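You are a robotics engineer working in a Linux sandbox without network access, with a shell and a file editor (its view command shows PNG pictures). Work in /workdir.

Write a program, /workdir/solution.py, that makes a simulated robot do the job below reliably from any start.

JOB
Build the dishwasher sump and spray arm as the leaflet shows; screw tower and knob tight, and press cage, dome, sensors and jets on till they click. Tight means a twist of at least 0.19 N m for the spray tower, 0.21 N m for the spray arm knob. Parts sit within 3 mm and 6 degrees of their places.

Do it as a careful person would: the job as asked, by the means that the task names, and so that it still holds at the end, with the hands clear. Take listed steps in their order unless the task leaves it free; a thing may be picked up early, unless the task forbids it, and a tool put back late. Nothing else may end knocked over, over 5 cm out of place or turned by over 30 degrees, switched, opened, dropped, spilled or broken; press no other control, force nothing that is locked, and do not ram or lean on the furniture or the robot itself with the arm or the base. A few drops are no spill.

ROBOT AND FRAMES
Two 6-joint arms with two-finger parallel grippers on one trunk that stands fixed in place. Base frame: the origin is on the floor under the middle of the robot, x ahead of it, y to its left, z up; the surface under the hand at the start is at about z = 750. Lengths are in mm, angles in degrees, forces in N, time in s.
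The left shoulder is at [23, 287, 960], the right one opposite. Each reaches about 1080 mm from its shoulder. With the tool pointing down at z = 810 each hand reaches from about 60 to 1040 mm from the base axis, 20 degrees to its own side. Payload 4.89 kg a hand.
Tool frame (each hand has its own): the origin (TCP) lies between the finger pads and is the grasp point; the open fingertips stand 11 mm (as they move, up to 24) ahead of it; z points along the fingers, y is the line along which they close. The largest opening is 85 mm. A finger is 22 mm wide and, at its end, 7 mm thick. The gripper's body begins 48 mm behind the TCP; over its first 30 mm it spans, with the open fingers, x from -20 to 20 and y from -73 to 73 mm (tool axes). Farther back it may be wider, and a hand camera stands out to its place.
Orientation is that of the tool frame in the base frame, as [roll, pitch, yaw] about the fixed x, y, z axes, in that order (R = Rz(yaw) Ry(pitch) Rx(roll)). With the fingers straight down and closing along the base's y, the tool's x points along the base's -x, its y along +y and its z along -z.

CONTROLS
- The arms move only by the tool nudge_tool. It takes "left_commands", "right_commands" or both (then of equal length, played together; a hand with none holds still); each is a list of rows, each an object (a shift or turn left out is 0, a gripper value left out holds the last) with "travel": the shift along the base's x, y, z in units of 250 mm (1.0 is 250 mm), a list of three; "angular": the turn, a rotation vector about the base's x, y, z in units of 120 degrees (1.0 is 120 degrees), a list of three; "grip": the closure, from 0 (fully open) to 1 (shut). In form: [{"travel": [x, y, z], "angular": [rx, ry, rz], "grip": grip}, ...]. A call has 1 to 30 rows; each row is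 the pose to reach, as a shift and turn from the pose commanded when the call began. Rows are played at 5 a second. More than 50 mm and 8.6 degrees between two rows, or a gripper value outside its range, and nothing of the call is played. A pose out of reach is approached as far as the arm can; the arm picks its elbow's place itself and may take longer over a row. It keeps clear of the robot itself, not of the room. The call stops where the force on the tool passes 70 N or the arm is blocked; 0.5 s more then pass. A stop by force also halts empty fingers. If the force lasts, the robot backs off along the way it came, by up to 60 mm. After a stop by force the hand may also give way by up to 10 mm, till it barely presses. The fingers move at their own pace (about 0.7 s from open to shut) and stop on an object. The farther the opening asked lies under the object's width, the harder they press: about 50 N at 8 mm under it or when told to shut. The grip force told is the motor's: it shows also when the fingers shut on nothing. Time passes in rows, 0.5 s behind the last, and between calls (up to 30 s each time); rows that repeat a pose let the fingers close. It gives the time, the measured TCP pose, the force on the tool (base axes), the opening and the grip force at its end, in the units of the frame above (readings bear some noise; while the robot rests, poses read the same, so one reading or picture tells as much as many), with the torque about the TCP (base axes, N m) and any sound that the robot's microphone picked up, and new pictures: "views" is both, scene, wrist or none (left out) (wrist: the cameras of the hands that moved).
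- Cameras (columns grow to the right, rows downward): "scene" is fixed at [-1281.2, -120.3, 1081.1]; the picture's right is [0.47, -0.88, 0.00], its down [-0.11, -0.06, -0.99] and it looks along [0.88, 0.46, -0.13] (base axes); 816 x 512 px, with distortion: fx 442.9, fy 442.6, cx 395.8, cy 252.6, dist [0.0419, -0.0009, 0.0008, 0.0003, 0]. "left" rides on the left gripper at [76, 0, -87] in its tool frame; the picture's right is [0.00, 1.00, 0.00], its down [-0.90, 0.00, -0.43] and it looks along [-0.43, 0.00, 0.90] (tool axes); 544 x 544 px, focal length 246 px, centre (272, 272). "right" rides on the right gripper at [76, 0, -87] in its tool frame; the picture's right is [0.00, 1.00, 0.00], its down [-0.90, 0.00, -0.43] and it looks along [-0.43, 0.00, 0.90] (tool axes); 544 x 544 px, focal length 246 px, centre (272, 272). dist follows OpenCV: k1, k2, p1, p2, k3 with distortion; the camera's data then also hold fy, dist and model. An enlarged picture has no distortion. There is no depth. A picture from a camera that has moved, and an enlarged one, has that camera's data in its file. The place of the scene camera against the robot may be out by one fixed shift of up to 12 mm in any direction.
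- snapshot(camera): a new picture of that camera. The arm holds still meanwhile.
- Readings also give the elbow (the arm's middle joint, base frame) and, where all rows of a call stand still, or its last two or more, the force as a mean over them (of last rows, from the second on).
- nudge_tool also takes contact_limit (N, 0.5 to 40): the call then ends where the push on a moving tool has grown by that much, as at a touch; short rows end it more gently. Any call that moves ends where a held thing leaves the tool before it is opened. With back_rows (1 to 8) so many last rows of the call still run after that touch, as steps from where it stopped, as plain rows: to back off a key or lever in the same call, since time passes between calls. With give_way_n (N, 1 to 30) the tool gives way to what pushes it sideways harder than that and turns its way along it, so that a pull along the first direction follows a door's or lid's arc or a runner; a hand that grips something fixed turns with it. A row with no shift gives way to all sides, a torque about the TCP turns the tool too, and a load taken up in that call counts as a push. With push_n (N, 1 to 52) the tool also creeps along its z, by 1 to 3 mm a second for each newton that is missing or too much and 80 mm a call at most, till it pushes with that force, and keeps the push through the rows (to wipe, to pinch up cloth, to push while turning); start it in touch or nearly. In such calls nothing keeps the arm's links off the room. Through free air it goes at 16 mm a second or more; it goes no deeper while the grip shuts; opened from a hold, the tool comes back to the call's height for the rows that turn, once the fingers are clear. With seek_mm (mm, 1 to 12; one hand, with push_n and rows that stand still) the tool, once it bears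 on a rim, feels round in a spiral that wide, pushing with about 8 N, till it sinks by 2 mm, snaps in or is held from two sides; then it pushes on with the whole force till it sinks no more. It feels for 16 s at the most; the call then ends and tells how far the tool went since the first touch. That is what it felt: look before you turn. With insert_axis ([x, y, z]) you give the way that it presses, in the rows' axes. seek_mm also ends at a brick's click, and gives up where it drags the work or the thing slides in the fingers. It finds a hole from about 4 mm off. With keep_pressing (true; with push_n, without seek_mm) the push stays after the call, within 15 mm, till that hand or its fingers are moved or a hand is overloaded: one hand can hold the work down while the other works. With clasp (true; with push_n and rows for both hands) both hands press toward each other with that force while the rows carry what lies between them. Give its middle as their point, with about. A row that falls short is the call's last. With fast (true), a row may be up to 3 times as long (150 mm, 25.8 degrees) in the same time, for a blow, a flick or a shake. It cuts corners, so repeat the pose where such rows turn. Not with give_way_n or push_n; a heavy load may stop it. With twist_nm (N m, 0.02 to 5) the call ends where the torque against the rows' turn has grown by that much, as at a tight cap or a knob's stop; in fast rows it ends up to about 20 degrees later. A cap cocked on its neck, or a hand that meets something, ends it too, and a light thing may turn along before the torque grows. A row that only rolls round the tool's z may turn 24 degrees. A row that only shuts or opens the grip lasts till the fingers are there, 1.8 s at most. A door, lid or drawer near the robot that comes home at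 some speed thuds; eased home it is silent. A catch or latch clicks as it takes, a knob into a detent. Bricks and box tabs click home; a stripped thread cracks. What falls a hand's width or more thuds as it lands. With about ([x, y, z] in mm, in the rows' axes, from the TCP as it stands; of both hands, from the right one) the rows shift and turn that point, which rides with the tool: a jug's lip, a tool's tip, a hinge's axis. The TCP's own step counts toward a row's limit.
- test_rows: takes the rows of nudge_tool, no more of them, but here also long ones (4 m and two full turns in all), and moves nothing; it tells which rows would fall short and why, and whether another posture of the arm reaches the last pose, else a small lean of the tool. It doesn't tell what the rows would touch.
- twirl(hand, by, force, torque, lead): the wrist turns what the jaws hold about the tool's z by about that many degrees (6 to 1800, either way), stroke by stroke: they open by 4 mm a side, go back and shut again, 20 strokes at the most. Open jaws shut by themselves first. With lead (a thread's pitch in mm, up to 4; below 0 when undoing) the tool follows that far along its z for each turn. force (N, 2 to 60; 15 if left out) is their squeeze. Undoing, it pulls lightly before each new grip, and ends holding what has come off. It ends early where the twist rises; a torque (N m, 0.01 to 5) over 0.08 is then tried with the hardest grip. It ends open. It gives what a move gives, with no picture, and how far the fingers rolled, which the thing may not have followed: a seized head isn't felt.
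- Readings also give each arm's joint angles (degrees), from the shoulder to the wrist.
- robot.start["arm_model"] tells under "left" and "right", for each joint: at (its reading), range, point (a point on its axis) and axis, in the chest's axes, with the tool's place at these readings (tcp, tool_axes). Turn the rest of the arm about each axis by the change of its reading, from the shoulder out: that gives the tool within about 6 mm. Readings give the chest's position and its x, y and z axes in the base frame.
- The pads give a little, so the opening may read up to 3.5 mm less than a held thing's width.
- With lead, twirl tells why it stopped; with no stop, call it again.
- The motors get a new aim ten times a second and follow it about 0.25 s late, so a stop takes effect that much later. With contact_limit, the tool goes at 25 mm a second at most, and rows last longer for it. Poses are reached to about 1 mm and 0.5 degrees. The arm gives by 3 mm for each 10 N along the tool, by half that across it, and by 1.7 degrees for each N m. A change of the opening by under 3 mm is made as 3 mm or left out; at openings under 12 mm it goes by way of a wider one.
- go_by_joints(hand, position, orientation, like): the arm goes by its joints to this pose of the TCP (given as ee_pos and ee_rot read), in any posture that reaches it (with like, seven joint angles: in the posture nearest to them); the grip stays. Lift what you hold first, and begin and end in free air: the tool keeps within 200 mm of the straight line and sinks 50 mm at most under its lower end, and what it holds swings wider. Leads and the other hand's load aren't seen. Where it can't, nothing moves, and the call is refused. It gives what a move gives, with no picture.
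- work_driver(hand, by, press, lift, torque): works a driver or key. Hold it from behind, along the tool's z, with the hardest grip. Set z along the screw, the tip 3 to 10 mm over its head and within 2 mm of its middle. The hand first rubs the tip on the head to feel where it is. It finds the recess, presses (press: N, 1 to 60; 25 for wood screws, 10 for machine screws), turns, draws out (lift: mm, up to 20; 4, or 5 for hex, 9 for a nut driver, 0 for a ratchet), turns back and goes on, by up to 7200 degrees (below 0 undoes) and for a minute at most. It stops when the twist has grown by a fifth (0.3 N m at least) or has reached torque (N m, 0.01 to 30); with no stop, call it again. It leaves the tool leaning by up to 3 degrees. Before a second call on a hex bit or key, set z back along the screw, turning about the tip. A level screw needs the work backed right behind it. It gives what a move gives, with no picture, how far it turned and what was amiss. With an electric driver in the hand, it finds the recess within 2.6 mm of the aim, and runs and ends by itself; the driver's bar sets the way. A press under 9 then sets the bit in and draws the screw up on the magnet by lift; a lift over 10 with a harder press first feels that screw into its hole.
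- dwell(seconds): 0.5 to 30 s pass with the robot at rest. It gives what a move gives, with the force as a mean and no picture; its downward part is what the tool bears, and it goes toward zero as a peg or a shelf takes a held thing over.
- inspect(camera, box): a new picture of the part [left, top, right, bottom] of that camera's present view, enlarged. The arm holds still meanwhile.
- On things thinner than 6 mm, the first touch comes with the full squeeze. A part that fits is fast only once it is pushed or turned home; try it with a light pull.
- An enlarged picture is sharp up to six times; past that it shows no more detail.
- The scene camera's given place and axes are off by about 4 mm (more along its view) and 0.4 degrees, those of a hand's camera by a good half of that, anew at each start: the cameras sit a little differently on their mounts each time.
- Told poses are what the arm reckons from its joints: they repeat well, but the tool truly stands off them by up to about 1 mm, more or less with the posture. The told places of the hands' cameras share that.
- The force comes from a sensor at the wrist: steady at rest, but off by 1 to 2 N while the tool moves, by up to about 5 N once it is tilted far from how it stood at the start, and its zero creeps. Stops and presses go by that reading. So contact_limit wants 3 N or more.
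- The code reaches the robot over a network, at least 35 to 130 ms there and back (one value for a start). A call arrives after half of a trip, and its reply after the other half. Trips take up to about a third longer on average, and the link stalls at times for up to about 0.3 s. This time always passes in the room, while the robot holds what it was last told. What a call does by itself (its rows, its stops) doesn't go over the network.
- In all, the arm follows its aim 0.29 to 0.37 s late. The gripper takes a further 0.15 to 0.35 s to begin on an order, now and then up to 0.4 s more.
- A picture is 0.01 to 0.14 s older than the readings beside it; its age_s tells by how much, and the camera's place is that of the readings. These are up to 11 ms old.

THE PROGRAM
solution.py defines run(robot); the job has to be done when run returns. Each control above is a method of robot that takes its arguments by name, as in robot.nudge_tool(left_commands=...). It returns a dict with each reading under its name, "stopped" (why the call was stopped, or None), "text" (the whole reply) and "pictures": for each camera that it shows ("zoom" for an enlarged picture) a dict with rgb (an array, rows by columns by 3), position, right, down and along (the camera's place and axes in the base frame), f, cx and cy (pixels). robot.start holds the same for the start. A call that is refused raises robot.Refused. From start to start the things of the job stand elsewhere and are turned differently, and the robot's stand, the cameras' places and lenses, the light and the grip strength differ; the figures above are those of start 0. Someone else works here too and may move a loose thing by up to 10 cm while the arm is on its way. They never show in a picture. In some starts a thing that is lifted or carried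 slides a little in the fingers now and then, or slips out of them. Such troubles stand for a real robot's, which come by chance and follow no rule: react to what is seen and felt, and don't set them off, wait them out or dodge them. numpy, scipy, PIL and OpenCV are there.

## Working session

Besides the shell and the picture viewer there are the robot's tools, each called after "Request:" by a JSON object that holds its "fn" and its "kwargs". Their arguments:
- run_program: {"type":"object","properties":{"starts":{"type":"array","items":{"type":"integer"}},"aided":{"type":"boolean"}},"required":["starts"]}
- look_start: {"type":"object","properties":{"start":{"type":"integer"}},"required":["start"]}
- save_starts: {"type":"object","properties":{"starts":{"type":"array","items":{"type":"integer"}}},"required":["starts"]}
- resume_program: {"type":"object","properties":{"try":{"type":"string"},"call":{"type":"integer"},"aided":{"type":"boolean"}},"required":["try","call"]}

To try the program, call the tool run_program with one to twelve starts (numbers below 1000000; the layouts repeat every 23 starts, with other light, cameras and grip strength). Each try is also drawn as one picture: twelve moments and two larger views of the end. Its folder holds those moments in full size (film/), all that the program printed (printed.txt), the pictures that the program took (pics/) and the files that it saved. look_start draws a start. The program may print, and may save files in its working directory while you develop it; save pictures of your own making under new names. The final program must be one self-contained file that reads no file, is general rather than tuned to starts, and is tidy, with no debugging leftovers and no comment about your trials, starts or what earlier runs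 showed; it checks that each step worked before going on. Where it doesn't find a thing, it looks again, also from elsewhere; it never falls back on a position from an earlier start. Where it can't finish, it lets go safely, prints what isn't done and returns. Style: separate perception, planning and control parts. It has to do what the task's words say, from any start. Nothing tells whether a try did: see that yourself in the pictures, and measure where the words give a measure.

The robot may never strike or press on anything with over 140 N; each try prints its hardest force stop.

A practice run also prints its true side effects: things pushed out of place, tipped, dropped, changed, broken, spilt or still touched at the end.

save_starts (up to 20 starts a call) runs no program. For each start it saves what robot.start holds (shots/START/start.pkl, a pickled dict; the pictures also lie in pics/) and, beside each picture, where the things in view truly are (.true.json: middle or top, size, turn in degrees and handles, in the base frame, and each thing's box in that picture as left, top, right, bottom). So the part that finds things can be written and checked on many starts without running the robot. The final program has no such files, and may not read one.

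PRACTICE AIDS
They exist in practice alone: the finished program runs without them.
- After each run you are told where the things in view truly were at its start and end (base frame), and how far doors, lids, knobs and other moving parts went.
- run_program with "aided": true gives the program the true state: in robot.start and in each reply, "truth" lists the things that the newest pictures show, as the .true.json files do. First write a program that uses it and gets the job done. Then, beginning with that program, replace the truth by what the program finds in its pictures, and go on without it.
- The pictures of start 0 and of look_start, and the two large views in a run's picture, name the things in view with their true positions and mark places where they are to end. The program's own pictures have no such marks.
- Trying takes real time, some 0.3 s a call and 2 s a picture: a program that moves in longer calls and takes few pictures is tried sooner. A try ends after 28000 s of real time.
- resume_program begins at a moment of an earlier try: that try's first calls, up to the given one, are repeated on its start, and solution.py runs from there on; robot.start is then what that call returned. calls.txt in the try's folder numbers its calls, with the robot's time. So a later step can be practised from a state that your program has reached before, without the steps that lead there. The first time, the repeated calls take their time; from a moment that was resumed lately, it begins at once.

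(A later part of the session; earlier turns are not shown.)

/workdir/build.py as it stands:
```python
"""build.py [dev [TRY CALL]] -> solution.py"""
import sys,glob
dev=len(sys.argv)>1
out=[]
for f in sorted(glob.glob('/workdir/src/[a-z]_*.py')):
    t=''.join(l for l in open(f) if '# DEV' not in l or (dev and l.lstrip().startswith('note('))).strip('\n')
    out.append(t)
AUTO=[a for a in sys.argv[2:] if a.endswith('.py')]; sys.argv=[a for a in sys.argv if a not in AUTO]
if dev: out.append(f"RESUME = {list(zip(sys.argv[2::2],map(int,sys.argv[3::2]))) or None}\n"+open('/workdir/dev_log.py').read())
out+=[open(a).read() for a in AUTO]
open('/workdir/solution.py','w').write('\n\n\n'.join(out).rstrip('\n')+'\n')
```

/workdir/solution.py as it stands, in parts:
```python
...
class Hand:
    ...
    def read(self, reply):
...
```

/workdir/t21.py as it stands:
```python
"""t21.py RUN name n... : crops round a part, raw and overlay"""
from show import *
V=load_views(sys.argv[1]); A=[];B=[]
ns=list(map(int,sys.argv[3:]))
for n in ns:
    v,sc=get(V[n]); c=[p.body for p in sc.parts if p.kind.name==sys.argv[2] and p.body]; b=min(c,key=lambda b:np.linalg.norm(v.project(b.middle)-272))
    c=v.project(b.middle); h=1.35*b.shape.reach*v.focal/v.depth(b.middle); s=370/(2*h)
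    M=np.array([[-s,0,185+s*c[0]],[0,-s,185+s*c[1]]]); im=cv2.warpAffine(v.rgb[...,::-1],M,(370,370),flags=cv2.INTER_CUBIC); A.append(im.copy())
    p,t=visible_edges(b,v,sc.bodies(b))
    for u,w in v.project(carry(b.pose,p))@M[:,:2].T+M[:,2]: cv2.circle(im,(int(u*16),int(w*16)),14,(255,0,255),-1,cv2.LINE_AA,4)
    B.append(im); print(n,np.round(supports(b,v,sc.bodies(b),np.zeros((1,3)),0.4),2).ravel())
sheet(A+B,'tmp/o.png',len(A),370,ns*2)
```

```bash
cd /workdir; grep -E "drive|TRUE|turned|again|==|jets" runs/035_start102/notes.txt | sed -e "s/'//g" | cut -c1-130 | head -75
```

```text
== setting the spray arm straight call 607 t 0 cpu 1
  [608 p0] TRUE {tower: -140,  knob: 21, y arm: -82} -132.00
  [624 p1] TRUE {tower: -140,  knob: 21, y arm: -81} -132.00
  [624 p1] drive 0.18 0.70 2 0
  [625 p1] TRUE {tower: -140,  knob: 14, y arm: -89} -132.00
  [625 p1] drive 0.97 1.85 19.95 0.52
  [626 p1] TRUE {tower: -140,  knob: 6, y arm: -96} -132.00
  [626 p1] drive 1.20 16.30 27.08 7.76
  [627 p1] TRUE {tower: -140,  knob: -1, y arm: -104} -132.00
  [627 p1] drive 1.15 25.05 27.08 12.07
  [628 p1] TRUE {tower: -140,  knob: -8, y arm: -111} -132.00
  [628 p1] drive 1.44 26.25 30 12.89
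  [629 p1] TRUE {tower: -140,  knob: -16, y arm: -118} -132.00
  [629 p1] drive 1.70 29.45 30 14.39
  [630 p1] TRUE {tower: -140,  knob: -23, y arm: -126} -132.00
  [630 p1] drive 1.97 28.90 30 14.61
  [631 p1] TRUE {tower: -140,  knob: -31, y arm: -134} -132.00
  [631 p1] drive 1.30 29.70 30 15.05
  [632 p1] TRUE {tower: -140,  knob: -38, y arm: -141} -132.00
  [632 p1] drive 2.14 29.45 30 15.17
  [633 p1] TRUE {tower: -140,  knob: -45, y arm: -148} -132.00
  [633 p1] drive 2.07 29.55 30 15.39
  [634 p1] TRUE {tower: -140,  knob: -52, y arm: -156} -132.00
  [634 p1] drive 2.44 30.90 30 15.57
  [635 p1] TRUE {tower: -140,  knob: -58, y arm: -161} -134.00
  [635 p1] drive 2.42 29.30 30 15.21
  [636 p1] TRUE {tower: -140,  knob: -63, y arm: -167} -136.00
  [636 p1] drive 2.84 29.35 30 15.49
  [637 p1] TRUE {tower: -140,  knob: -68, y arm: -172} -139.00
  [637 p1] turned -98.51 [ 2.5 27.9] 2.53
  [654 p2] drive 0.15 -0.13 25 0
  [655 p2] TRUE {tower: -140,  knob: -70, y arm: -175} -143.00
  [655 p2] turned -7.94 [ 2.1 20.1] 2.07
  [656 p2] TRUE {tower: -140,  knob: -71, y arm: -175} -143.00
== orange jet call 661 t 1358.8 cpu 24
== orange jet call 692 t 1410.2 cpu 26
== blue jet call 720 t 1452.7 cpu 27
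  [744 p23] >> stopped in row 2 (left hand): it sank and bears again, or is held from two sides; the commanded pose is now the mea
== blue jet call 749 t 1502.4 cpu 29
== pressing the jets call 773 t 1539.0 cpu 31
  [783 p32] jets [0.2 0.2] 0 (906.20 905.70)
  [784 p32] jets [2.8 2.8] 0 (905.10 904.90)
  [785 p32] jets [7.5 8.6] 0 (905.00 904.70)
  [786 p32] jets [10.9 13.3] 0 (904.90 904.40)
  [787 p32] jets [15.4 17.8] 2 (903.70 903.70)
== pressing the jets call 788 t 1578.2 cpu 37
  [796 p33] jets [0.6 1. ] 0 (905.00 905.40)
  [797 p33] jets [4.1 4.8] 0 (904.80 905.30)
  [798 p33] jets [ 8.2 10.9] 0 (904.70 905.00)
  [799 p33] jets [13.6 15.2] 0 (904.50 904.90)
  [800 p33] jets [15.8 17.9] 2 (903.20 903.60)
== setting the spray arm straight call 801 t 1619.6 cpu 45
  [824 p34] TRUE {tower: -140,  knob: -70, y arm: -175} -143.00
  [824 p34] drive 0.02 0.38 25 0
  [825 p34] TRUE {tower: -141,  knob: -73, y arm: -178} -143.00
  [825 p34] turned -3.29 [ 1.6 21. ] 1.57
  [826 p34] TRUE {tower: -140,  knob: -73, y arm: -178} -143.00
```

```bash
cd /workdir; for s in 93 96 100 103 113; do echo "--- $s"; awk '/^== dome/{f=1} /^== cage/{f=0} f' runs/034_start$s/notes.txt | grep -E "grip dome|home in|in hand|housing|inserted|seated" | cut -c1-110; done; for s in 93 96 100 110 112 113; do echo "--- $s"; grep -E "jets \[" runs/034_start$s/notes.txt | awk '{printf "%s%s %s|",$4,$5,$6}'; echo; done
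```

```text
--- 93
  [88 p26] grip dome 0.13 (49 -44.96 0.00 [ 0.  -0.  28.1])
  [92 p27] home in 0.84 [-0.7  0.1  0. ] 0.00
  [97 p28] home in 0.78 [-0.3  0.5  0. ] 0.00
  [99 p29] in hand 0.85 0.22 [-0.6 -0.1  1. ] [-0.   0.1 -0. ]
  [102 p30] housing 0.75 [-0.5 -0.1  0. ] -135.27
  [104 p31] in hand 0.85 0.01 [-0.6 -0.1  1. ] [-0.   0.1 -0. ]
  [104 p31] housing 0.75 [-0.1 -0.   0. ] -135.45
  [107 p31] inserted 6.00 2.50 [-1.3  0.1  0.4]
  [114 p32] housing 0.67 [-0.1  0.4  0. ] -134.65
  [114 p32] seated 0.85 [-0.  -0.1  0. ] 0.00
--- 96
  [91 p27] grip dome 0.20 (49 -43.86 0.00 [-0.  -0.  25.2])
  [95 p28] home in 0.85 [-1.  -0.1  0. ] 0.00
  [102 p29] home in 0.77 [-0.2  0.2  0. ] 0.00
  [104 p30] in hand 0.82 0.34 [-0.8 -0.3  0.8] [-0.1 -0.3  0. ]
  [107 p31] housing 0.74 [0.  0.4 0. ] -134.26
  [109 p32] in hand 0.82 0.04 [-0.9 -0.3  1. ] [-0.1 -0.3  0. ]
  [109 p32] housing 0.71 [-0.1 -0.1  0. ] -134.23
  [115 p32] inserted 5.80 2.50 [-0.2  0.6  0.3]
  [122 p33] housing 0.66 [-0.1  0.3  0. ] -133.56
  [122 p33] seated 0.86 [-0.2  0.1  0. ] -0.00
--- 100
  [85 p26] grip dome 0.20 (49 -44.94 0.00 [-0.   0.  25.2])
  [89 p27] home in 0.83 [-0.7  0.7  0. ] 0.00
  [96 p28] home in 0.73 [-0.1  0.1  0. ] 0.00
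  [98 p29] in hand 0.80 0.31 [-0.9  0.1  1.4] [-0.1 -0.   0. ]
  [101 p30] housing 0.71 [ 0.2 -0.1  0. ] -134.99
  [103 p31] in hand 0.80 0.04 [-1.   0.1  1.6] [-0.2  0.   0. ]
  [103 p31] housing 0.69 [-0.4 -0.1  0. ] -135.13
  [105 p31] inserted 6.20 2.50 [-0.2 -0.7  0.7]
  [112 p32] housing 0.69 [ 0.2 -0.   0. ] -135.20
  [112 p32] seated 0.83 [-0.9  0.9  0. ] -0.00
--- 103
  [87 p26] grip dome 0.20 (49 -48.16 0.00 [-0.   0.  25.2])
  [91 p27] home in 0.82 [-0.4  0.8  0. ] -0.00
  [98 p28] home in 0.76 [-0.2 -0.   0. ] -0.00
  [100 p29] in hand 0.83 0.19 [-0.9 -0.   0.9] [ 0.  -0.4 -0. ]
  [103 p30] housing 0.70 [-0.9 -0.2  0. ] -138.51
  [105 p31] in hand 0.83 0.05 [-0.9  0.   1. ] [-0.  -0.3  0. ]
  [105 p31] housing 0.70 [-0.   0.5  0. ] -138.33
  [107 p31] inserted 6.10 2.50 [0.2 0.4 1.1]
  [114 p32] housing 0.74 [-0.1  0.2  0. ] -138.07
  [114 p32] seated 0.82 [-0.1  0.3  0. ] 0.00
--- 113
  [82 p26] grip dome 0.20 (49 -44.79 0.00 [-0.   0.  25.2])
  [86 p27] home in 0.84 [-0.5  0.1  0. ] -0.00
  [93 p28] home in 0.79 [-0.2  0.1  0. ] -0.00
  [100 p29] in hand 0.85 0.21 [-0.2 -0.2  0.2] [-0.   0.3 -0. ]
  [103 p30] housing 0.72 [-1.  -0.4  0. ] -134.88
  [105 p31] in hand 0.83 0.02 [-0.3 -0.2  0.2] [-0.   0.3 -0. ]
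  [105 p31] housing 0.74 [0.1 0.6 0. ] -134.85
  [111 p31] inserted 2.10 2.50 [0.3 0.5 0.6]
  [114 p32] housing 0.70 [0.2 0.1 0. ] -134.39
  [114 p32] seated 0.85 [0.  0.1 0. ] -0.00
--- 93
[-0.10.3] 0|[3.94.5] 0|[8.89.2] 0|[11.815. ]|[15.219.7] 1|[20.223. ]|[2.21. ]|[6.35.3] 0|[10.111. ]|[13.614.5] 1|[19.220.1] 1|[21.924.8] 2|
--- 96
[0.91. ]|[5.26.3] 0|[9.3 10.8]|[12.915.2] 0|[17.720. ]|[21.724. ]|[25.30.2] 1|[29.834.7] 2|[1.21.1] 0|[5.74.8] 0|[9.9 10.6]|[13.714.8] 0|[19.18.8] 0|[21.223.9] 2|
--- 100
[0.9 -0.2]|[5.64.1] 0|[9.79.9] 0|[13.213.5] 1|[18.518.1] 1|[21.24.9] 2|[2.91.8] 0|[6.85.9] 0|[11.311.7] 0|[16.216.3] 0|[18.820.2] 1|[23.825. ]|
--- 110
[0.40.9] 0|[3.44.7] 0|[7.79.7] 0|[11.615.7] 0|[16.820.1] 1|[20.926.1] 1|[24.430.8] 1|[28.436.9] 2|[0.60. ]|[3.73.5] 0|[7.98.3] 0|[11.814.4] 0|[15.618.6] 0|[21.122.6] 1|[24.327.2] 2|
--- 112
[1.10.8] 0|[5.64.6] 0|[9.6 11.2]|[14.516.1] 0|[17.620.6] 1|[22.426.7] 2|[0.40.9] 0|[4.96.2] 0|[8.5 10.6]|[14.314.8] 0|[16.620.2] 2|
--- 113
[2.10.9] 0|[6.35. ]|[11.311.6] 0|[15.16.5] 0|[18.720.8] 1|[23.526.1] 1|[25.730.8] 2|[3.31.6] 0|[6.66.9] 0|[11.811.1] 0|[15.515.5] 0|[19.122.1] 0|[23.925.3] 1|[26.431. ]|
```

```bash
cd /workdir && export OMP_NUM_THREADS=1 OPENBLAS_NUM_THREADS=1; timeout 100 python3 t21.py 034_start93 "dome" 27 28 29 30 31; sed -n 412,440p src/c_perception.py
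```

```text
27 [0.94 0.9 ]
28 [0.89 0.88]
29 [0.88 0.88]
30 [0.8  0.89]
31 [0.86 0.9 ]
    return min(presence(body, view, others) for view in views)


def fit_in_hand(kind, view, guess):
    """The pose of a held part in the tool frame, which may have slid between the pads, and its score."""
    axes, pivot = view.tool[:3, :3], carry(view.tool @ guess, kind.shape.middle)
    offsets = grid(12, 1.5)[:, (0, 2, 1)] @ axes.T
    trials = []
    for angle in range(-24, 25, 6):
        pose = turn(axes[:, 1] * angle, pivot) @ view.tool @ guess
        edges, colours = supports(Body(kind.shape, pose), view, (), offsets, 0.8, 80, 150)
        scores = colours * (edges + 0.5) - 0.004 * np.linalg.norm(offsets, axis=1) - 0.002 * abs(angle)
        trials.append((scores.max(), shift(offsets[scores.argmax()]) @ pose))
    fits = []
    for pose, bonus in ((view.tool @ guess, 0.05), (max(trials, key=lambda trial: trial[0])[1], 0)):
        body = Body(kind.shape, pose)
        align(body, [view], (2, 0.5, 2, 0.5, 4, 5 * bool(kind.period)), (2, 1.5, 1, 1, 0.7, 0.5, 0.4), axes=axes)
        fits.append((presence(body, view) + bonus, inverse(view.tool) @ body.pose))
    return max(fits, key=lambda fit: fit[0])


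def seen_apart(shape, view, first, second):
    """How far a shape at two poses seems to be apart, across the line of sight."""
    points = thinned(100, shape.points[np.hypot(*shape.points[:, :2].T) < 80])[0]
    pixels = view.project(carry(first, points)) - view.project(carry(second, points))
    return float(np.linalg.norm(pixels, axis=1).mean() * view.depth(carry(first, shape.middle)) / view.focal)
```

View /workdir/tmp/o.png

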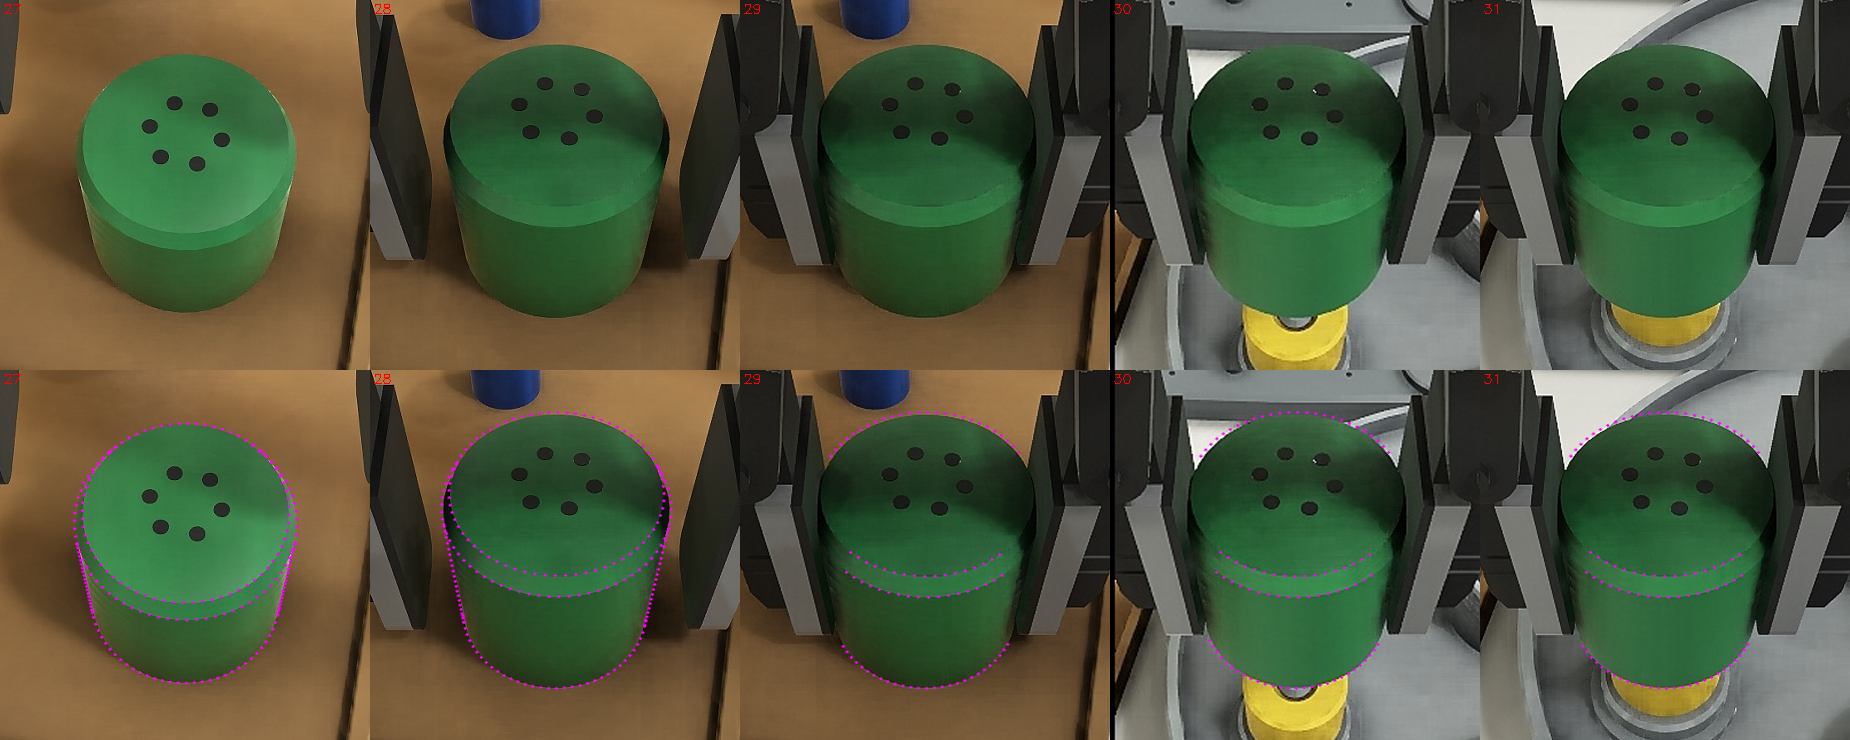

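```bash
cd /workdir && python3 build.py dev && python3 -c "import ast;ast.parse(open('solution.py').read())"
```

```text
(no output)
```

Request:
{"fn": "run_program", "kwargs": {"starts": [115,117,118,121,122,124,126,128,130,131,132,137], "aided": true}}

```text
start 115: the program ran to its end; ended at 378 s after 197 calls; force stops 0; side effects: su thermistor is still touched; su fine is still touched; picture: runs/036_start115/film.png
truly, at the start (base frame, mm): sump housing middle [681.0, -22.0, 784.0], turned -135.0 degrees; check ball middle [903.0, 282.0, 767.0], turned -25.0 degrees; overfill float middle [796.0, 199.0, 768.0], turned -135.0 degrees; sump screen middle [911.0, 116.0, 765.0], turned -45.0 degrees; diverter disc middle [395.0, -223.0, 769.0], turned 107.0 degrees; fine filter middle [552.0, -255.0, 775.0], turned -135.0 degrees; coarse filter middle [487.0, -329.0, 782.0], turned 90.0 degrees; arm bearing ring middle [515.0, -151.0, 762.0], turned -34.0 degrees; lower spray arm middle [799.0, -137.0, 761.0], turned -135.0 degrees; ball cage middle [881.0, 195.0, 770.0], turned -72.0 degrees; float dome middle [752.0, 156.0, 775.0], turned -135.0 degrees; turbidity sensor middle [472.0, -112.0, 773.0], turned -179.0 degrees; heat sensor middle [310.0, -189.0, 762.0], turned 137.0 degrees; spray tower middle [610.0, -197.0, 797.0], turned -135.0 degrees; spray arm knob middle [491.0, -204.0, 766.0], turned 65.0 degrees; blue spray jet middle [844.0, 168.0, 765.0], turned 54.0 degrees
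truly, at the end (base frame, mm): sump housing middle [681.0, -22.0, 784.0], turned -135.0 degrees; check ball middle [758.0, -4.0, 803.0], turned -100.0 degrees; overfill float middle [715.0, 43.0, 807.0], turned -135.0 degrees; sump screen middle [911.0, 116.0, 765.0], turned -45.0 degrees; diverter disc middle [395.0, -223.0, 768.0], turned 107.0 degrees; fine filter middle [555.0, -259.0, 776.0], turned -146.0 degrees; coarse filter middle [487.0, -329.0, 782.0], turned 90.0 degrees; arm bearing ring middle [515.0, -151.0, 762.0], turned -34.0 degrees; lower spray arm middle [799.0, -137.0, 761.0], turned -135.0 degrees; ball cage middle [757.0, -2.0, 806.0], turned -72.0 degrees; float dome middle [715.0, 43.0, 808.0], turned -151.0 degrees; heat sensor middle [541.0, -245.0, 798.0], turned -121.0 degrees; spray tower middle [610.0, -197.0, 797.0], turned -135.0 degrees; spray arm knob middle [492.0, -204.0, 766.0], turned 65.0 degrees; blue spray jet middle [844.0, 168.0, 765.0], turned 54.0 degrees; blue spray jet middle [846.0, 290.0, 765.0], turned -42.0 degrees
Stopped: heat sensor went wrong 10 times.
clearing the right hand: the arm did not get to its goal
Not done: heat sensor, turbidity sensor, screen, diverter disc, tower, fine filter, coarse filter, bearing ring, spray arm, knob, orange jet, orange jet, blue jet, blue jet.
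calls 197 t 378.4 cpu 127

start 117: the program ran to its end; ended at 1523 s after 808 calls; force stops 0; side effects: none; picture: runs/036_start117/film.png
truly, at the start (base frame, mm): sump housing middle [600.0, 57.0, 784.0], turned -138.0 degrees; check ball middle [902.0, 283.0, 767.0], turned 74.0 degrees; overfill float middle [716.0, 272.0, 768.0], turned -75.0 degrees; sump screen middle [840.0, 187.0, 765.0], turned -45.0 degrees; diverter disc middle [320.0, -136.0, 769.0], turned -135.0 degrees; fine filter middle [481.0, -184.0, 775.0], turned -135.0 degrees; coarse filter middle [423.0, -242.0, 782.0], turned -135.0 degrees; arm bearing ring middle [457.0, -95.0, 762.0], turned -135.0 degrees; lower spray arm middle [722.0, -77.0, 761.0], turned -134.0 degrees; ball cage middle [768.0, 312.0, 770.0], turned -135.0 degrees; float dome middle [682.0, 226.0, 775.0], turned -135.0 degrees; turbidity sensor middle [430.0, -20.0, 773.0], turned -135.0 degrees; heat sensor middle [373.0, -76.0, 770.0], turned -135.0 degrees; spray tower middle [539.0, -126.0, 797.0], turned -135.0 degrees; spray arm knob middle [372.0, -191.0, 766.0], turned -20.0 degrees; blue spray jet middle [731.0, 348.0, 757.0], turned -56.0 degrees
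truly, at the end (base frame, mm): sump housing middle [603.0, 59.0, 784.0], turned -148.0 degrees; check ball middle [682.0, 64.0, 803.0], turned -23.0 degrees; overfill float middle [650.0, 115.0, 807.0], turned -84.0 degrees; sump screen middle [592.0, 75.0, 793.0], turned -148.0 degrees; fine filter middle [574.0, 106.0, 803.0], turned -145.0 degrees; coarse filter middle [573.0, 106.0, 814.0], turned 34.0 degrees; lower spray arm middle [615.0, 40.0, 861.0], turned -145.0 degrees; ball cage middle [682.0, 62.0, 806.0], turned -145.0 degrees; float dome middle [651.0, 115.0, 808.0], turned -176.0 degrees; turbidity sensor middle [567.0, -11.0, 804.0], turned -148.0 degrees; heat sensor middle [532.0, 37.0, 800.0], turned -148.0 degrees; spray tower middle [615.0, 41.0, 838.0], turned 82.0 degrees; spray arm knob middle [615.0, 41.0, 877.0], turned 82.0 degrees; blue spray jet middle [537.0, -14.0, 873.0], turned -154.0 degrees; blue spray jet middle [693.0, 94.0, 873.0], turned 83.0 degrees; orange spray jet middle [759.0, 139.0, 873.0], turned 142.0 degrees
All parts are fitted.
calls 808 t 1523.2 cpu 123

start 118: the program ran to its end; ended at 1367 s after 788 calls; force stops 0; side effects: none; picture: runs/036_start118/film.png
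truly, at the start (base frame, mm): sump housing middle [612.0, -12.0, 784.0], turned -135.0 degrees; check ball middle [815.0, 305.0, 767.0], turned -34.0 degrees; overfill float middle [726.0, 199.0, 768.0], turned -135.0 degrees; sump screen middle [840.0, 116.0, 765.0], turned -45.0 degrees; diverter disc middle [315.0, -192.0, 769.0], turned -24.0 degrees; fine filter middle [481.0, -255.0, 775.0], turned -135.0 degrees; coarse filter middle [423.0, -313.0, 782.0], turned -135.0 degrees; arm bearing ring middle [377.0, -178.0, 762.0], turned 136.0 degrees; lower spray arm middle [723.0, -142.0, 761.0], turned -135.0 degrees; ball cage middle [758.0, 260.0, 770.0], turned -117.0 degrees; float dome middle [682.0, 155.0, 775.0], turned -135.0 degrees; turbidity sensor middle [352.0, -98.0, 766.0], turned -78.0 degrees; heat sensor middle [472.0, -356.0, 759.0], turned -65.0 degrees; spray tower middle [539.0, -197.0, 797.0], turned -135.0 degrees; spray arm knob middle [399.0, -224.0, 766.0], turned -135.0 degrees; blue spray jet middle [828.0, 264.0, 765.0], turned -56.0 degrees
truly, at the end (base frame, mm): sump housing middle [612.0, -12.0, 784.0], turned -135.0 degrees; check ball middle [756.0, 162.0, 767.0], turned -107.0 degrees; overfill float middle [645.0, 53.0, 807.0], turned -135.0 degrees; sump screen middle [840.0, 116.0, 765.0], turned -45.0 degrees; diverter disc middle [315.0, -192.0, 769.0], turned -24.0 degrees; fine filter middle [481.0, -255.0, 775.0], turned -135.0 degrees; coarse filter middle [423.0, -313.0, 782.0], turned -135.0 degrees; arm bearing ring middle [377.0, -178.0, 762.0], turned 136.0 degrees; lower spray arm middle [723.0, -142.0, 761.0], turned -135.0 degrees; ball cage middle [758.0, 260.0, 770.0], turned -117.0 degrees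; float dome middle [682.0, 155.0, 775.0], turned -135.0 degrees; turbidity sensor middle [352.0, -98.0, 766.0], turned -78.0 degrees; heat sensor middle [472.0, -356.0, 759.0], turned -65.0 degrees; spray tower middle [539.0, -197.0, 797.0], turned -135.0 degrees; spray arm knob middle [399.0, -224.0, 766.0], turned -135.0 degrees; blue spray jet middle [828.0, 264.0, 765.0], turned -56.0 degrees
Stopped: ball went wrong 10 times.
Not done: ball, dome, cage, heat sensor, turbidity sensor, screen, diverter disc, tower, fine filter, coarse filter, bearing ring, spray arm, knob, orange jet, orange jet, blue jet, blue jet.
calls 788 t 1367.1 cpu 334

start 121: the program ran to its end; ended at 775 s after 414 calls; force stops 0; side effects: none; picture: runs/036_start121/film.png
truly, at the start (base frame, mm): sump housing middle [637.0, 158.0, 784.0], turned -137.0 degrees; check ball middle [867.0, 458.0, 767.0], turned 10.0 degrees; overfill float middle [949.0, 369.0, 768.0], turned -3.0 degrees; sump screen middle [870.0, 296.0, 765.0], turned -45.0 degrees; diverter disc middle [361.0, -47.0, 769.0], turned 66.0 degrees; fine filter middle [506.0, -69.0, 775.0], turned 80.0 degrees; coarse filter middle [445.0, -148.0, 782.0], turned 165.0 degrees; arm bearing ring middle [430.0, 18.0, 762.0], turned 50.0 degrees; lower spray arm middle [745.0, 12.0, 761.0], turned -134.0 degrees; ball cage middle [778.0, 424.0, 770.0], turned 125.0 degrees; float dome middle [712.0, 335.0, 775.0], turned -135.0 degrees; turbidity sensor middle [470.0, 67.0, 773.0], turned 77.0 degrees; heat sensor middle [366.0, 18.0, 767.0], turned -152.0 degrees; spray tower middle [574.0, -20.0, 797.0], turned -135.0 degrees; spray arm knob middle [434.0, -47.0, 766.0], turned -135.0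 degrees; blue spray jet middle [728.0, 381.0, 765.0], turned -94.0 degrees
truly, at the end (base frame, mm): sump housing middle [637.0, 158.0, 784.0], turned -137.0 degrees; check ball middle [715.0, 175.0, 803.0], turned -80.0 degrees; overfill float middle [674.0, 222.0, 807.0], turned -93.0 degrees; sump screen middle [870.0, 296.0, 765.0], turned -45.0 degrees; diverter disc middle [361.0, -47.0, 769.0], turned 66.0 degrees; fine filter middle [506.0, -69.0, 775.0], turned 80.0 degrees; coarse filter middle [445.0, -148.0, 782.0], turned 165.0 degrees; arm bearing ring middle [430.0, 18.0, 762.0], turned 50.0 degrees; lower spray arm middle [745.0, 12.0, 761.0], turned -134.0 degrees; ball cage middle [714.0, 175.0, 806.0], turned 127.0 degrees; float dome middle [673.0, 222.0, 808.0], turned -150.0 degrees; turbidity sensor middle [470.0, 67.0, 773.0], turned 77.0 degrees; heat sensor middle [503.0, 8.0, 770.0], turned 86.0 degrees; spray tower middle [574.0, -20.0, 797.0], turned -135.0 degrees; spray arm knob middle [434.0, -47.0, 766.0], turned -135.0 degrees; blue spray jet middle [728.0, 381.0, 765.0], turned -94.0 degrees
Stopped: heat sensor went wrong 10 times.
Not done: heat sensor, turbidity sensor, screen, diverter disc, tower, fine filter, coarse filter, bearing ring, spray arm, knob, orange jet, orange jet, blue jet, blue jet.
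calls 414 t 774.5 cpu 103

start 122: the program ran to its end; ended at 383 s after 193 calls; force stops 2, the hardest at 70 N; side effects: su thermistor is still touched; su fine is still touched; picture: runs/036_start122/film.png
truly, at the start (base frame, mm): sump housing middle [706.0, 26.0, 784.0], turned -133.0 degrees; check ball middle [1002.0, 245.0, 767.0], turned -16.0 degrees; overfill float middle [832.0, 235.0, 768.0], turned -135.0 degrees; sump screen middle [946.0, 151.0, 765.0], turned -45.0 degrees; diverter disc middle [437.0, -151.0, 769.0], turned -15.0 degrees; fine filter middle [573.0, -199.0, 775.0], turned 136.0 degrees; coarse filter middle [542.0, -284.0, 782.0], turned -42.0 degrees; arm bearing ring middle [561.0, -116.0, 762.0], turned -152.0 degrees; lower spray arm middle [871.0, -77.0, 761.0], turned -135.0 degrees; ball cage middle [874.0, 277.0, 770.0], turned -135.0 degrees; float dome middle [788.0, 191.0, 775.0], turned -135.0 degrees; turbidity sensor middle [513.0, -86.0, 773.0], turned -13.0 degrees; heat sensor middle [631.0, -225.0, 767.0], turned -97.0 degrees; spray tower middle [645.0, -161.0, 797.0], turned -135.0 degrees; spray arm knob middle [505.0, -188.0, 766.0], turned -135.0 degrees; blue spray jet middle [891.0, 334.0, 765.0], turned -140.0 degrees
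truly, at the end (base frame, mm): sump housing middle [706.0, 26.0, 784.0], turned -133.0 degrees; check ball middle [781.0, 47.0, 803.0], turned -61.0 degrees; overfill float middle [738.0, 92.0, 807.0], turned -136.0 degrees; sump screen middle [946.0, 151.0, 765.0], turned -45.0 degrees; diverter disc middle [437.0, -152.0, 768.0], turned -15.0 degrees; fine filter middle [574.0, -203.0, 775.0], turned 136.0 degrees; coarse filter middle [543.0, -284.0, 782.0], turned -42.0 degrees; arm bearing ring middle [562.0, -116.0, 762.0], turned -152.0 degrees; lower spray arm middle [871.0, -77.0, 761.0], turned -135.0 degrees; ball cage middle [781.0, 48.0, 806.0], turned -135.0 degrees; float dome middle [737.0, 92.0, 808.0], turned -132.0 degrees; turbidity sensor middle [514.0, -87.0, 773.0], turned -13.0 degrees; heat sensor middle [575.0, -176.0, 800.0], turned 75.0 degrees; spray tower middle [645.0, -162.0, 797.0], turned -135.0 degrees; spray arm knob middle [505.0, -188.0, 766.0], turned -135.0 degrees; blue spray jet middle [891.0, 334.0, 765.0], turned -140.0 degrees
Stopped: heat sensor went wrong 10 times.
clearing the right hand: the arm did not get to its goal
Not done: heat sensor, turbidity sensor, screen, diverter disc, tower, fine filter, coarse filter, bearing ring, spray arm, knob, orange jet, orange jet, blue jet, blue jet.
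calls 193 t 383.0 cpu 74

start 124: the program ran to its end; ended at 1545 s after 822 calls; force stops 0; side effects: none; picture: runs/036_start124/film.png
truly, at the start (base frame, mm): sump housing middle [645.0, -64.0, 784.0], turned -135.0 degrees; check ball middle [944.0, 181.0, 767.0], turned 134.0 degrees; overfill float middle [739.0, 169.0, 768.0], turned 87.0 degrees; sump screen middle [884.0, 90.0, 765.0], turned -33.0 degrees; diverter disc middle [355.0, -242.0, 769.0], turned -135.0 degrees; fine filter middle [526.0, -300.0, 775.0], turned 154.0 degrees; coarse filter middle [410.0, -283.0, 782.0], turned -45.0 degrees; arm bearing ring middle [492.0, -201.0, 762.0], turned -135.0 degrees; lower spray arm middle [764.0, -173.0, 761.0], turned -135.0 degrees; ball cage middle [787.0, 198.0, 770.0], turned -123.0 degrees; float dome middle [721.0, 96.0, 775.0], turned -123.0 degrees; turbidity sensor middle [456.0, -148.0, 773.0], turned -3.0 degrees; heat sensor middle [409.0, -183.0, 770.0], turned -135.0 degrees; spray tower middle [574.0, -232.0, 797.0], turned -135.0 degrees; spray arm knob middle [445.0, -230.0, 766.0], turned 136.0 degrees; blue spray jet middle [862.0, 236.0, 765.0], turned -173.0 degrees
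truly, at the end (base frame, mm): sump housing middle [645.0, -64.0, 784.0], turned -136.0 degrees; check ball middle [722.0, -45.0, 803.0], turned 60.0 degrees; overfill float middle [680.0, 0.0, 807.0], turned 86.0 degrees; sump screen middle [632.0, -51.0, 793.0], turned -135.0 degrees; fine filter middle [607.0, -24.0, 803.0], turned 102.0 degrees; coarse filter middle [607.0, -23.0, 814.0], turned 44.0 degrees; arm bearing ring middle [661.0, -80.0, 847.0], turned -164.0 degrees; lower spray arm middle [660.0, -80.0, 861.0], turned 46.0 degrees; ball cage middle [722.0, -45.0, 806.0], turned -125.0 degrees; float dome middle [680.0, 0.0, 808.0], turned -153.0 degrees; turbidity sensor middle [624.0, -140.0, 804.0], turned 43.0 degrees; heat sensor middle [580.0, -100.0, 800.0], turned -135.0 degrees; spray tower middle [660.0, -80.0, 838.0], turned 77.0 degrees; spray arm knob middle [660.0, -80.0, 877.0], turned -137.0 degrees; blue spray jet middle [726.0, -12.0, 872.0], turned -172.0 degrees; blue spray jet middle [593.0, -148.0, 872.0], turned 58.0 degrees
All parts are fitted.
calls 822 t 1545.3 cpu 179

start 126: the program ran to its end; ended at 1798 s after 933 calls; force stops 0; side effects: none; picture: runs/036_start126/film.png
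truly, at the start (base frame, mm): sump housing middle [623.0, 117.0, 784.0], turned -138.0 degrees; check ball middle [942.0, 300.0, 767.0], turned -147.0 degrees; overfill float middle [842.0, 411.0, 768.0], turned 112.0 degrees; sump screen middle [840.0, 257.0, 765.0], turned -45.0 degrees; diverter disc middle [312.0, -47.0, 769.0], turned 117.0 degrees; fine filter middle [481.0, -113.0, 775.0], turned -135.0 degrees; coarse filter middle [377.0, -152.0, 782.0], turned 151.0 degrees; arm bearing ring middle [457.0, -24.0, 762.0], turned -135.0 degrees; lower spray arm middle [728.0, 4.0, 761.0], turned -135.0 degrees; ball cage middle [793.0, 392.0, 770.0], turned -137.0 degrees; float dome middle [699.0, 334.0, 775.0], turned -41.0 degrees; turbidity sensor middle [409.0, 59.0, 773.0], turned 127.0 degrees; heat sensor middle [373.0, 13.0, 767.0], turned -63.0 degrees; spray tower middle [502.0, -50.0, 778.0], turned -152.0 degrees; spray arm knob middle [399.0, -82.0, 766.0], turned -135.0 degrees; blue spray jet middle [763.0, 330.0, 765.0], turned -38.0 degrees
truly, at the end (base frame, mm): sump housing middle [628.0, 121.0, 784.0], turned -150.0 degrees; check ball middle [707.0, 122.0, 803.0], turned 175.0 degrees; overfill float middle [677.0, 175.0, 807.0], turned 41.0 degrees; sump screen middle [618.0, 137.0, 793.0], turned -149.0 degrees; coarse filter middle [600.0, 169.0, 814.0], turned -148.0 degrees; lower spray arm middle [639.0, 102.0, 861.0], turned -149.0 degrees; ball cage middle [707.0, 121.0, 806.0], turned -148.0 degrees; float dome middle [677.0, 175.0, 808.0], turned -81.0 degrees; turbidity sensor middle [589.0, 52.0, 804.0], turned 32.0 degrees; heat sensor middle [556.0, 102.0, 800.0], turned 33.0 degrees; spray tower middle [639.0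, 102.0, 838.0], turned -172.0 degrees; spray arm knob middle [639.0, 102.0, 877.0], turned -33.0 degrees; blue spray jet middle [558.0, 53.0, 873.0], turned -138.0 degrees; blue spray jet middle [720.0, 151.0, 873.0], turned 46.0 degrees; orange spray jet middle [489.0, 12.0, 873.0], turned -154.0 degrees; orange spray jet middle [789.0, 192.0, 873.0], turned 21.0 degrees
All parts are fitted.
calls 933 t 1798.5 cpu 221

start 128: the program ran to its end; ended at 1765 s after 883 calls; force stops 0; side effects: none; picture: runs/036_start128/film.png
truly, at the start (base frame, mm): sump housing middle [614.0, 111.0, 784.0], turned -136.0 degrees; check ball middle [817.0, 441.0, 767.0], turned -139.0 degrees; overfill float middle [726.0, 341.0, 768.0], turned -135.0 degrees; sump screen middle [840.0, 257.0, 765.0], turned -45.0 degrees; diverter disc middle [320.0, -65.0, 769.0], turned -135.0 degrees; fine filter middle [481.0, -113.0, 775.0], turned -135.0 degrees; coarse filter middle [423.0, -171.0, 782.0], turned -135.0 degrees; arm bearing ring middle [457.0, -24.0, 762.0], turned -135.0 degrees; lower spray arm middle [722.0, 1.0, 761.0], turned -136.0 degrees; ball cage middle [768.0, 383.0, 770.0], turned -135.0 degrees; float dome middle [682.0, 297.0, 775.0], turned -135.0 degrees; turbidity sensor middle [430.0, 51.0, 773.0], turned -135.0 degrees; heat sensor middle [409.0, 12.0, 767.0], turned 174.0 degrees; spray tower middle [539.0, -55.0, 797.0], turned -135.0 degrees; spray arm knob middle [395.0, -62.0, 766.0], turned -69.0 degrees; blue spray jet middle [841.0, 374.0, 765.0], turned -135.0 degrees
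truly, at the end (base frame, mm): sump housing middle [614.0, 111.0, 784.0], turned -137.0 degrees; check ball middle [691.0, 128.0, 803.0], turned 131.0 degrees; overfill float middle [650.0, 174.0, 807.0], turned -136.0 degrees; sump screen middle [601.0, 124.0, 793.0], turned -137.0 degrees; coarse filter middle [575.0, 152.0, 814.0], turned 43.0 degrees; lower spray arm middle [629.0, 94.0, 861.0], turned -136.0 degrees; ball cage middle [691.0, 128.0, 806.0], turned -136.0 degrees; float dome middle [650.0, 175.0, 808.0], turned -166.0 degrees; turbidity sensor middle [592.0, 35.0, 804.0], turned -138.0 degrees; heat sensor middle [548.0, 76.0, 800.0], turned 43.0 degrees; spray tower middle [629.0, 95.0, 838.0], turned 92.0 degrees; spray arm knob middle [629.0, 95.0, 877.0], turned 35.0 degrees; blue spray jet middle [697.0, 160.0, 872.0], turned -46.0 degrees; blue spray jet middle [560.0, 29.0, 872.0], turned 70.0 degrees; orange spray jet middle [755.0, 216.0, 872.0], turned -45.0 degrees; orange spray jet middle [503.0, -27.0, 872.0], turned 134.0 degrees
All parts are fitted.
calls 883 t 1765.0 cpu 155

start 130: the program ran to its end; ended at 1513 s after 834 calls; force stops 0; side effects: none; picture: runs/036_start130/film.png
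truly, at the start (base frame, mm): sump housing middle [649.0, 154.0, 784.0], turned -135.0 degrees; check ball middle [843.0, 458.0, 767.0], turned -135.0 degrees; overfill float middle [761.0, 376.0, 768.0], turned -135.0 degrees; sump screen middle [875.0, 293.0, 765.0], turned -45.0 degrees; diverter disc middle [332.0, -28.0, 769.0], turned -166.0 degrees; fine filter middle [516.0, -78.0, 775.0], turned -135.0 degrees; coarse filter middle [458.0, -136.0, 782.0], turned -135.0 degrees; arm bearing ring middle [414.0, 1.0, 762.0], turned 18.0 degrees; lower spray arm middle [764.0, 39.0, 761.0], turned -135.0 degrees; ball cage middle [815.0, 427.0, 770.0], turned 133.0 degrees; float dome middle [717.0, 332.0, 775.0], turned -135.0 degrees; turbidity sensor middle [465.0, 86.0, 773.0], turned -135.0 degrees; heat sensor middle [435.0, 49.0, 767.0], turned -165.0 degrees; spray tower middle [574.0, -20.0, 797.0], turned -135.0 degrees; spray arm knob middle [457.0, -40.0, 766.0], turned -122.0 degrees; blue spray jet middle [914.0, 409.0, 765.0], turned 172.0 degrees
truly, at the end (base frame, mm): sump housing middle [649.0, 154.0, 784.0], turned -135.0 degrees; check ball middle [726.0, 172.0, 803.0], turned 165.0 degrees; overfill float middle [683.0, 219.0, 807.0], turned -135.0 degrees; sump screen middle [636.0, 167.0, 793.0], turned -135.0 degrees; coarse filter middle [610.0, 194.0, 814.0], turned 45.0 degrees; lower spray arm middle [664.0, 138.0, 861.0], turned 45.0 degrees; ball cage middle [726.0, 173.0, 806.0], turned 133.0 degrees; float dome middle [683.0, 219.0, 808.0], turned -167.0 degrees; turbidity sensor middle [629.0, 77.0, 804.0], turned -135.0 degrees; heat sensor middle [584.0, 117.0, 800.0], turned -137.0 degrees; spray tower middle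 [665.0, 138.0, 838.0], turned 93.0 degrees; spray arm knob middle [665.0, 138.0, 877.0], turned -17.0 degrees; blue spray jet middle [597.0, 71.0, 872.0], turned -12.0 degrees; blue spray jet middle [732.0, 204.0, 872.0], turned 138.0 degrees; orange spray jet middle [789.0, 261.0, 872.0], turned 101.0 degrees; orange spray jet middle [540.0, 15.0, 873.0], turned 119.0 degrees
All parts are fitted.
calls 834 t 1512.8 cpu 131

start 131: the program ran to its end; ended at 2341 s after 677 calls; force stops 0; side effects: none; picture: runs/036_start131/film.png
truly, at the start (base frame, mm): sump housing middle [574.0, 87.0, 784.0], turned -134.0 degrees; check ball middle [773.0, 411.0, 767.0], turned -55.0 degrees; overfill float middle [685.0, 321.0, 768.0], turned 85.0 degrees; sump screen middle [805.0, 222.0, 765.0], turned -45.0 degrees; diverter disc middle [311.0, -71.0, 768.0], turned -124.0 degrees; fine filter middle [439.0, -143.0, 775.0], turned -136.0 degrees; coarse filter middle [378.0, -214.0, 782.0], turned -177.0 degrees; arm bearing ring middle [417.0, -53.0, 762.0], turned -136.0 degrees; lower spray arm middle [727.0, 2.0, 761.0], turned -135.0 degrees; ball cage middle [733.0, 348.0, 770.0], turned -135.0 degrees; float dome middle [646.0, 261.0, 775.0], turned -135.0 degrees; turbidity sensor middle [347.0, 4.0, 773.0], turned 172.0 degrees; heat sensor middle [266.0, -110.0, 767.0], turned -97.0 degrees; spray tower middle [498.0, -86.0, 797.0], turned -136.0 degrees; spray arm knob middle [381.0, -88.0, 766.0], turned -134.0 degrees; blue spray jet middle [813.0, 329.0, 765.0], turned 17.0 degrees
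truly, at the end (base frame, mm): sump housing middle [574.0, 87.0, 784.0], turned -134.0 degrees; check ball middle [650.0, 108.0, 803.0], turned -114.0 degrees; overfill float middle [607.0, 152.0, 807.0], turned 85.0 degrees; sump screen middle [667.0, 165.0, 801.0], turned -100.0 degrees; diverter disc middle [311.0, -71.0, 769.0], turned -124.0 degrees; fine filter middle [439.0, -143.0, 775.0], turned -136.0 degrees; coarse filter middle [378.0, -214.0, 782.0], turned -177.0 degrees; arm bearing ring middle [417.0, -53.0, 762.0], turned -136.0 degrees; lower spray arm middle [727.0, 2.0, 761.0], turned -135.0 degrees; ball cage middle [650.0, 108.0, 806.0], turned -135.0 degrees; float dome middle [607.0, 153.0, 808.0], turned -120.0 degrees; turbidity sensor middle [555.0, 10.0, 804.0], turned -134.0 degrees; heat sensor middle [509.0, 49.0, 800.0], turned 45.0 degrees; spray tower middle [498.0, -86.0, 797.0], turned -136.0 degrees; spray arm knob middle [381.0, -88.0, 766.0], turned -134.0 degrees; blue spray jet middle [813.0, 329.0, 765.0], turned 17.0 degrees
Stopped: screen went wrong 10 times.
Not done: screen, diverter disc, tower, fine filter, coarse filter, bearing ring, spray arm, knob, orange jet, orange jet, blue jet, blue jet.
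calls 677 t 2341.4 cpu 1006

start 132: the program ran to its end; ended at 234 s after 93 calls; force stops 0; side effects: none; picture: runs/036_start132/film.png
truly, at the start (base frame, mm): sump housing middle [684.0, -14.0, 784.0], turned -132.0 degrees; check ball middle [878.0, 281.0, 767.0], turned -135.0 degrees; overfill float middle [796.0, 199.0, 768.0], turned -135.0 degrees; sump screen middle [911.0, 116.0, 765.0], turned -45.0 degrees; diverter disc middle [390.0, -207.0, 769.0], turned -135.0 degrees; fine filter middle [551.0, -255.0, 775.0], turned -135.0 degrees; coarse filter middle [493.0, -313.0, 782.0], turned -135.0 degrees; arm bearing ring middle [456.0, -179.0, 762.0], turned -127.0 degrees; lower spray arm middle [799.0, -137.0, 761.0], turned -135.0 degrees; ball cage middle [839.0, 242.0, 770.0], turned -135.0 degrees; float dome middle [752.0, 155.0, 775.0], turned -135.0 degrees; turbidity sensor middle [472.0, -111.0, 773.0], turned -176.0 degrees; heat sensor middle [331.0, -183.0, 759.0], turned 120.0 degrees; spray tower middle [609.0, -197.0, 797.0], turned -135.0 degrees; spray arm knob middle [439.0, -248.0, 766.0], turned -60.0 degrees; blue spray jet middle [928.0, 242.0, 765.0], turned 118.0 degrees
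truly, at the end (base frame, mm): sump housing middle [684.0, -14.0, 784.0], turned -132.0 degrees; check ball middle [878.0, 281.0, 767.0], turned -135.0 degrees; overfill float middle [715.0, 52.0, 807.0], turned -135.0 degrees; sump screen middle [911.0, 116.0, 765.0], turned -45.0 degrees; diverter disc middle [390.0, -207.0, 769.0], turned -135.0 degrees; fine filter middle [551.0, -255.0, 775.0], turned -135.0 degrees; coarse filter middle [493.0, -313.0, 782.0], turned -135.0 degrees; arm bearing ring middle [456.0, -179.0, 762.0], turned -127.0 degrees; lower spray arm middle [799.0, -137.0, 761.0], turned -135.0 degrees; ball cage middle [839.0, 242.0, 770.0], turned -135.0 degrees; float dome middle [752.0, 155.0, 775.0], turned -135.0 degrees; turbidity sensor middle [472.0, -111.0, 773.0], turned -176.0 degrees; heat sensor middle [331.0, -183.0, 759.0], turned 120.0 degrees; spray tower middle [609.0, -197.0, 797.0], turned -135.0 degrees; spray arm knob middle [439.0, -248.0, 766.0], turned -60.0 degrees; blue spray jet middle [928.0, 242.0, 765.0], turned 118.0 degrees
Stopped: ball went wrong 10 times.
Not done: ball, dome, cage, heat sensor, turbidity sensor, screen, diverter disc, tower, fine filter, coarse filter, bearing ring, spray arm, knob, orange jet, orange jet, blue jet, blue jet.
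calls 93 t 233.6 cpu 103

start 137: the program ran to its end; ended at 1570 s after 845 calls; force stops 0; side effects: none; picture: runs/036_start137/film.png
truly, at the start (base frame, mm): sump housing middle [644.0, -47.0, 784.0], turned -134.0 degrees; check ball middle [847.0, 154.0, 767.0], turned 30.0 degrees; overfill float middle [902.0, 202.0, 768.0], turned 130.0 degrees; sump screen middle [875.0, 81.0, 765.0], turned -45.0 degrees; diverter disc middle [339.0, -240.0, 769.0], turned -176.0 degrees; fine filter middle [519.0, -277.0, 775.0], turned -133.0 degrees; coarse filter middle [431.0, -332.0, 782.0], turned -115.0 degrees; arm bearing ring middle [492.0, -189.0, 762.0], turned -133.0 degrees; lower spray arm middle [764.0, -173.0, 761.0], turned -135.0 degrees; ball cage middle [808.0, 191.0, 770.0], turned -17.0 degrees; float dome middle [736.0, 117.0, 775.0], turned -77.0 degrees; turbidity sensor middle [463.0, -115.0, 773.0], turned -133.0 degrees; heat sensor middle [408.0, -173.0, 770.0], turned -133.0 degrees; spray tower middle [575.0, -217.0, 797.0], turned -133.0 degrees; spray arm knob middle [436.0, -248.0, 766.0], turned -133.0 degrees; blue spray jet middle [874.0, 233.0, 765.0], turned -140.0 degrees
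truly, at the end (base frame, mm): sump housing middle [647.0, -46.0, 784.0], turned -142.0 degrees; check ball middle [725.0, -33.0, 803.0], turned -35.0 degrees; overfill float middle [688.0, 15.0, 807.0], turned 78.0 degrees; sump screen middle [635.0, -31.0, 793.0], turned -141.0 degrees; fine filter middle [612.0, -3.0, 803.0], turned -140.0 degrees; coarse filter middle [611.0, -3.0, 814.0], turned 40.0 degrees; arm bearing ring middle [661.0, -63.0, 847.0], turned -163.0 degrees; lower spray arm middle [661.0, -63.0, 861.0], turned 46.0 degrees; ball cage middle [725.0, -35.0, 806.0], turned -25.0 degrees; float dome middle [688.0, 15.0, 808.0], turned -114.0 degrees; turbidity sensor middle [618.0, -119.0, 804.0], turned -140.0 degrees; heat sensor middle [578.0, -75.0, 800.0], turned -141.0 degrees; spray tower middle [661.0, -63.0, 838.0], turned 74.0 degrees; spray arm knob middle [661.0, -63.0, 877.0], turned -38.0 degrees; blue spray jet middle [727.0, 5.0, 873.0], turned -123.0 degrees; blue spray jet middle [595.0, -132.0, 873.0], turned 126.0 degrees
All parts are fitted.
calls 845 t 1570.1 cpu 127
```

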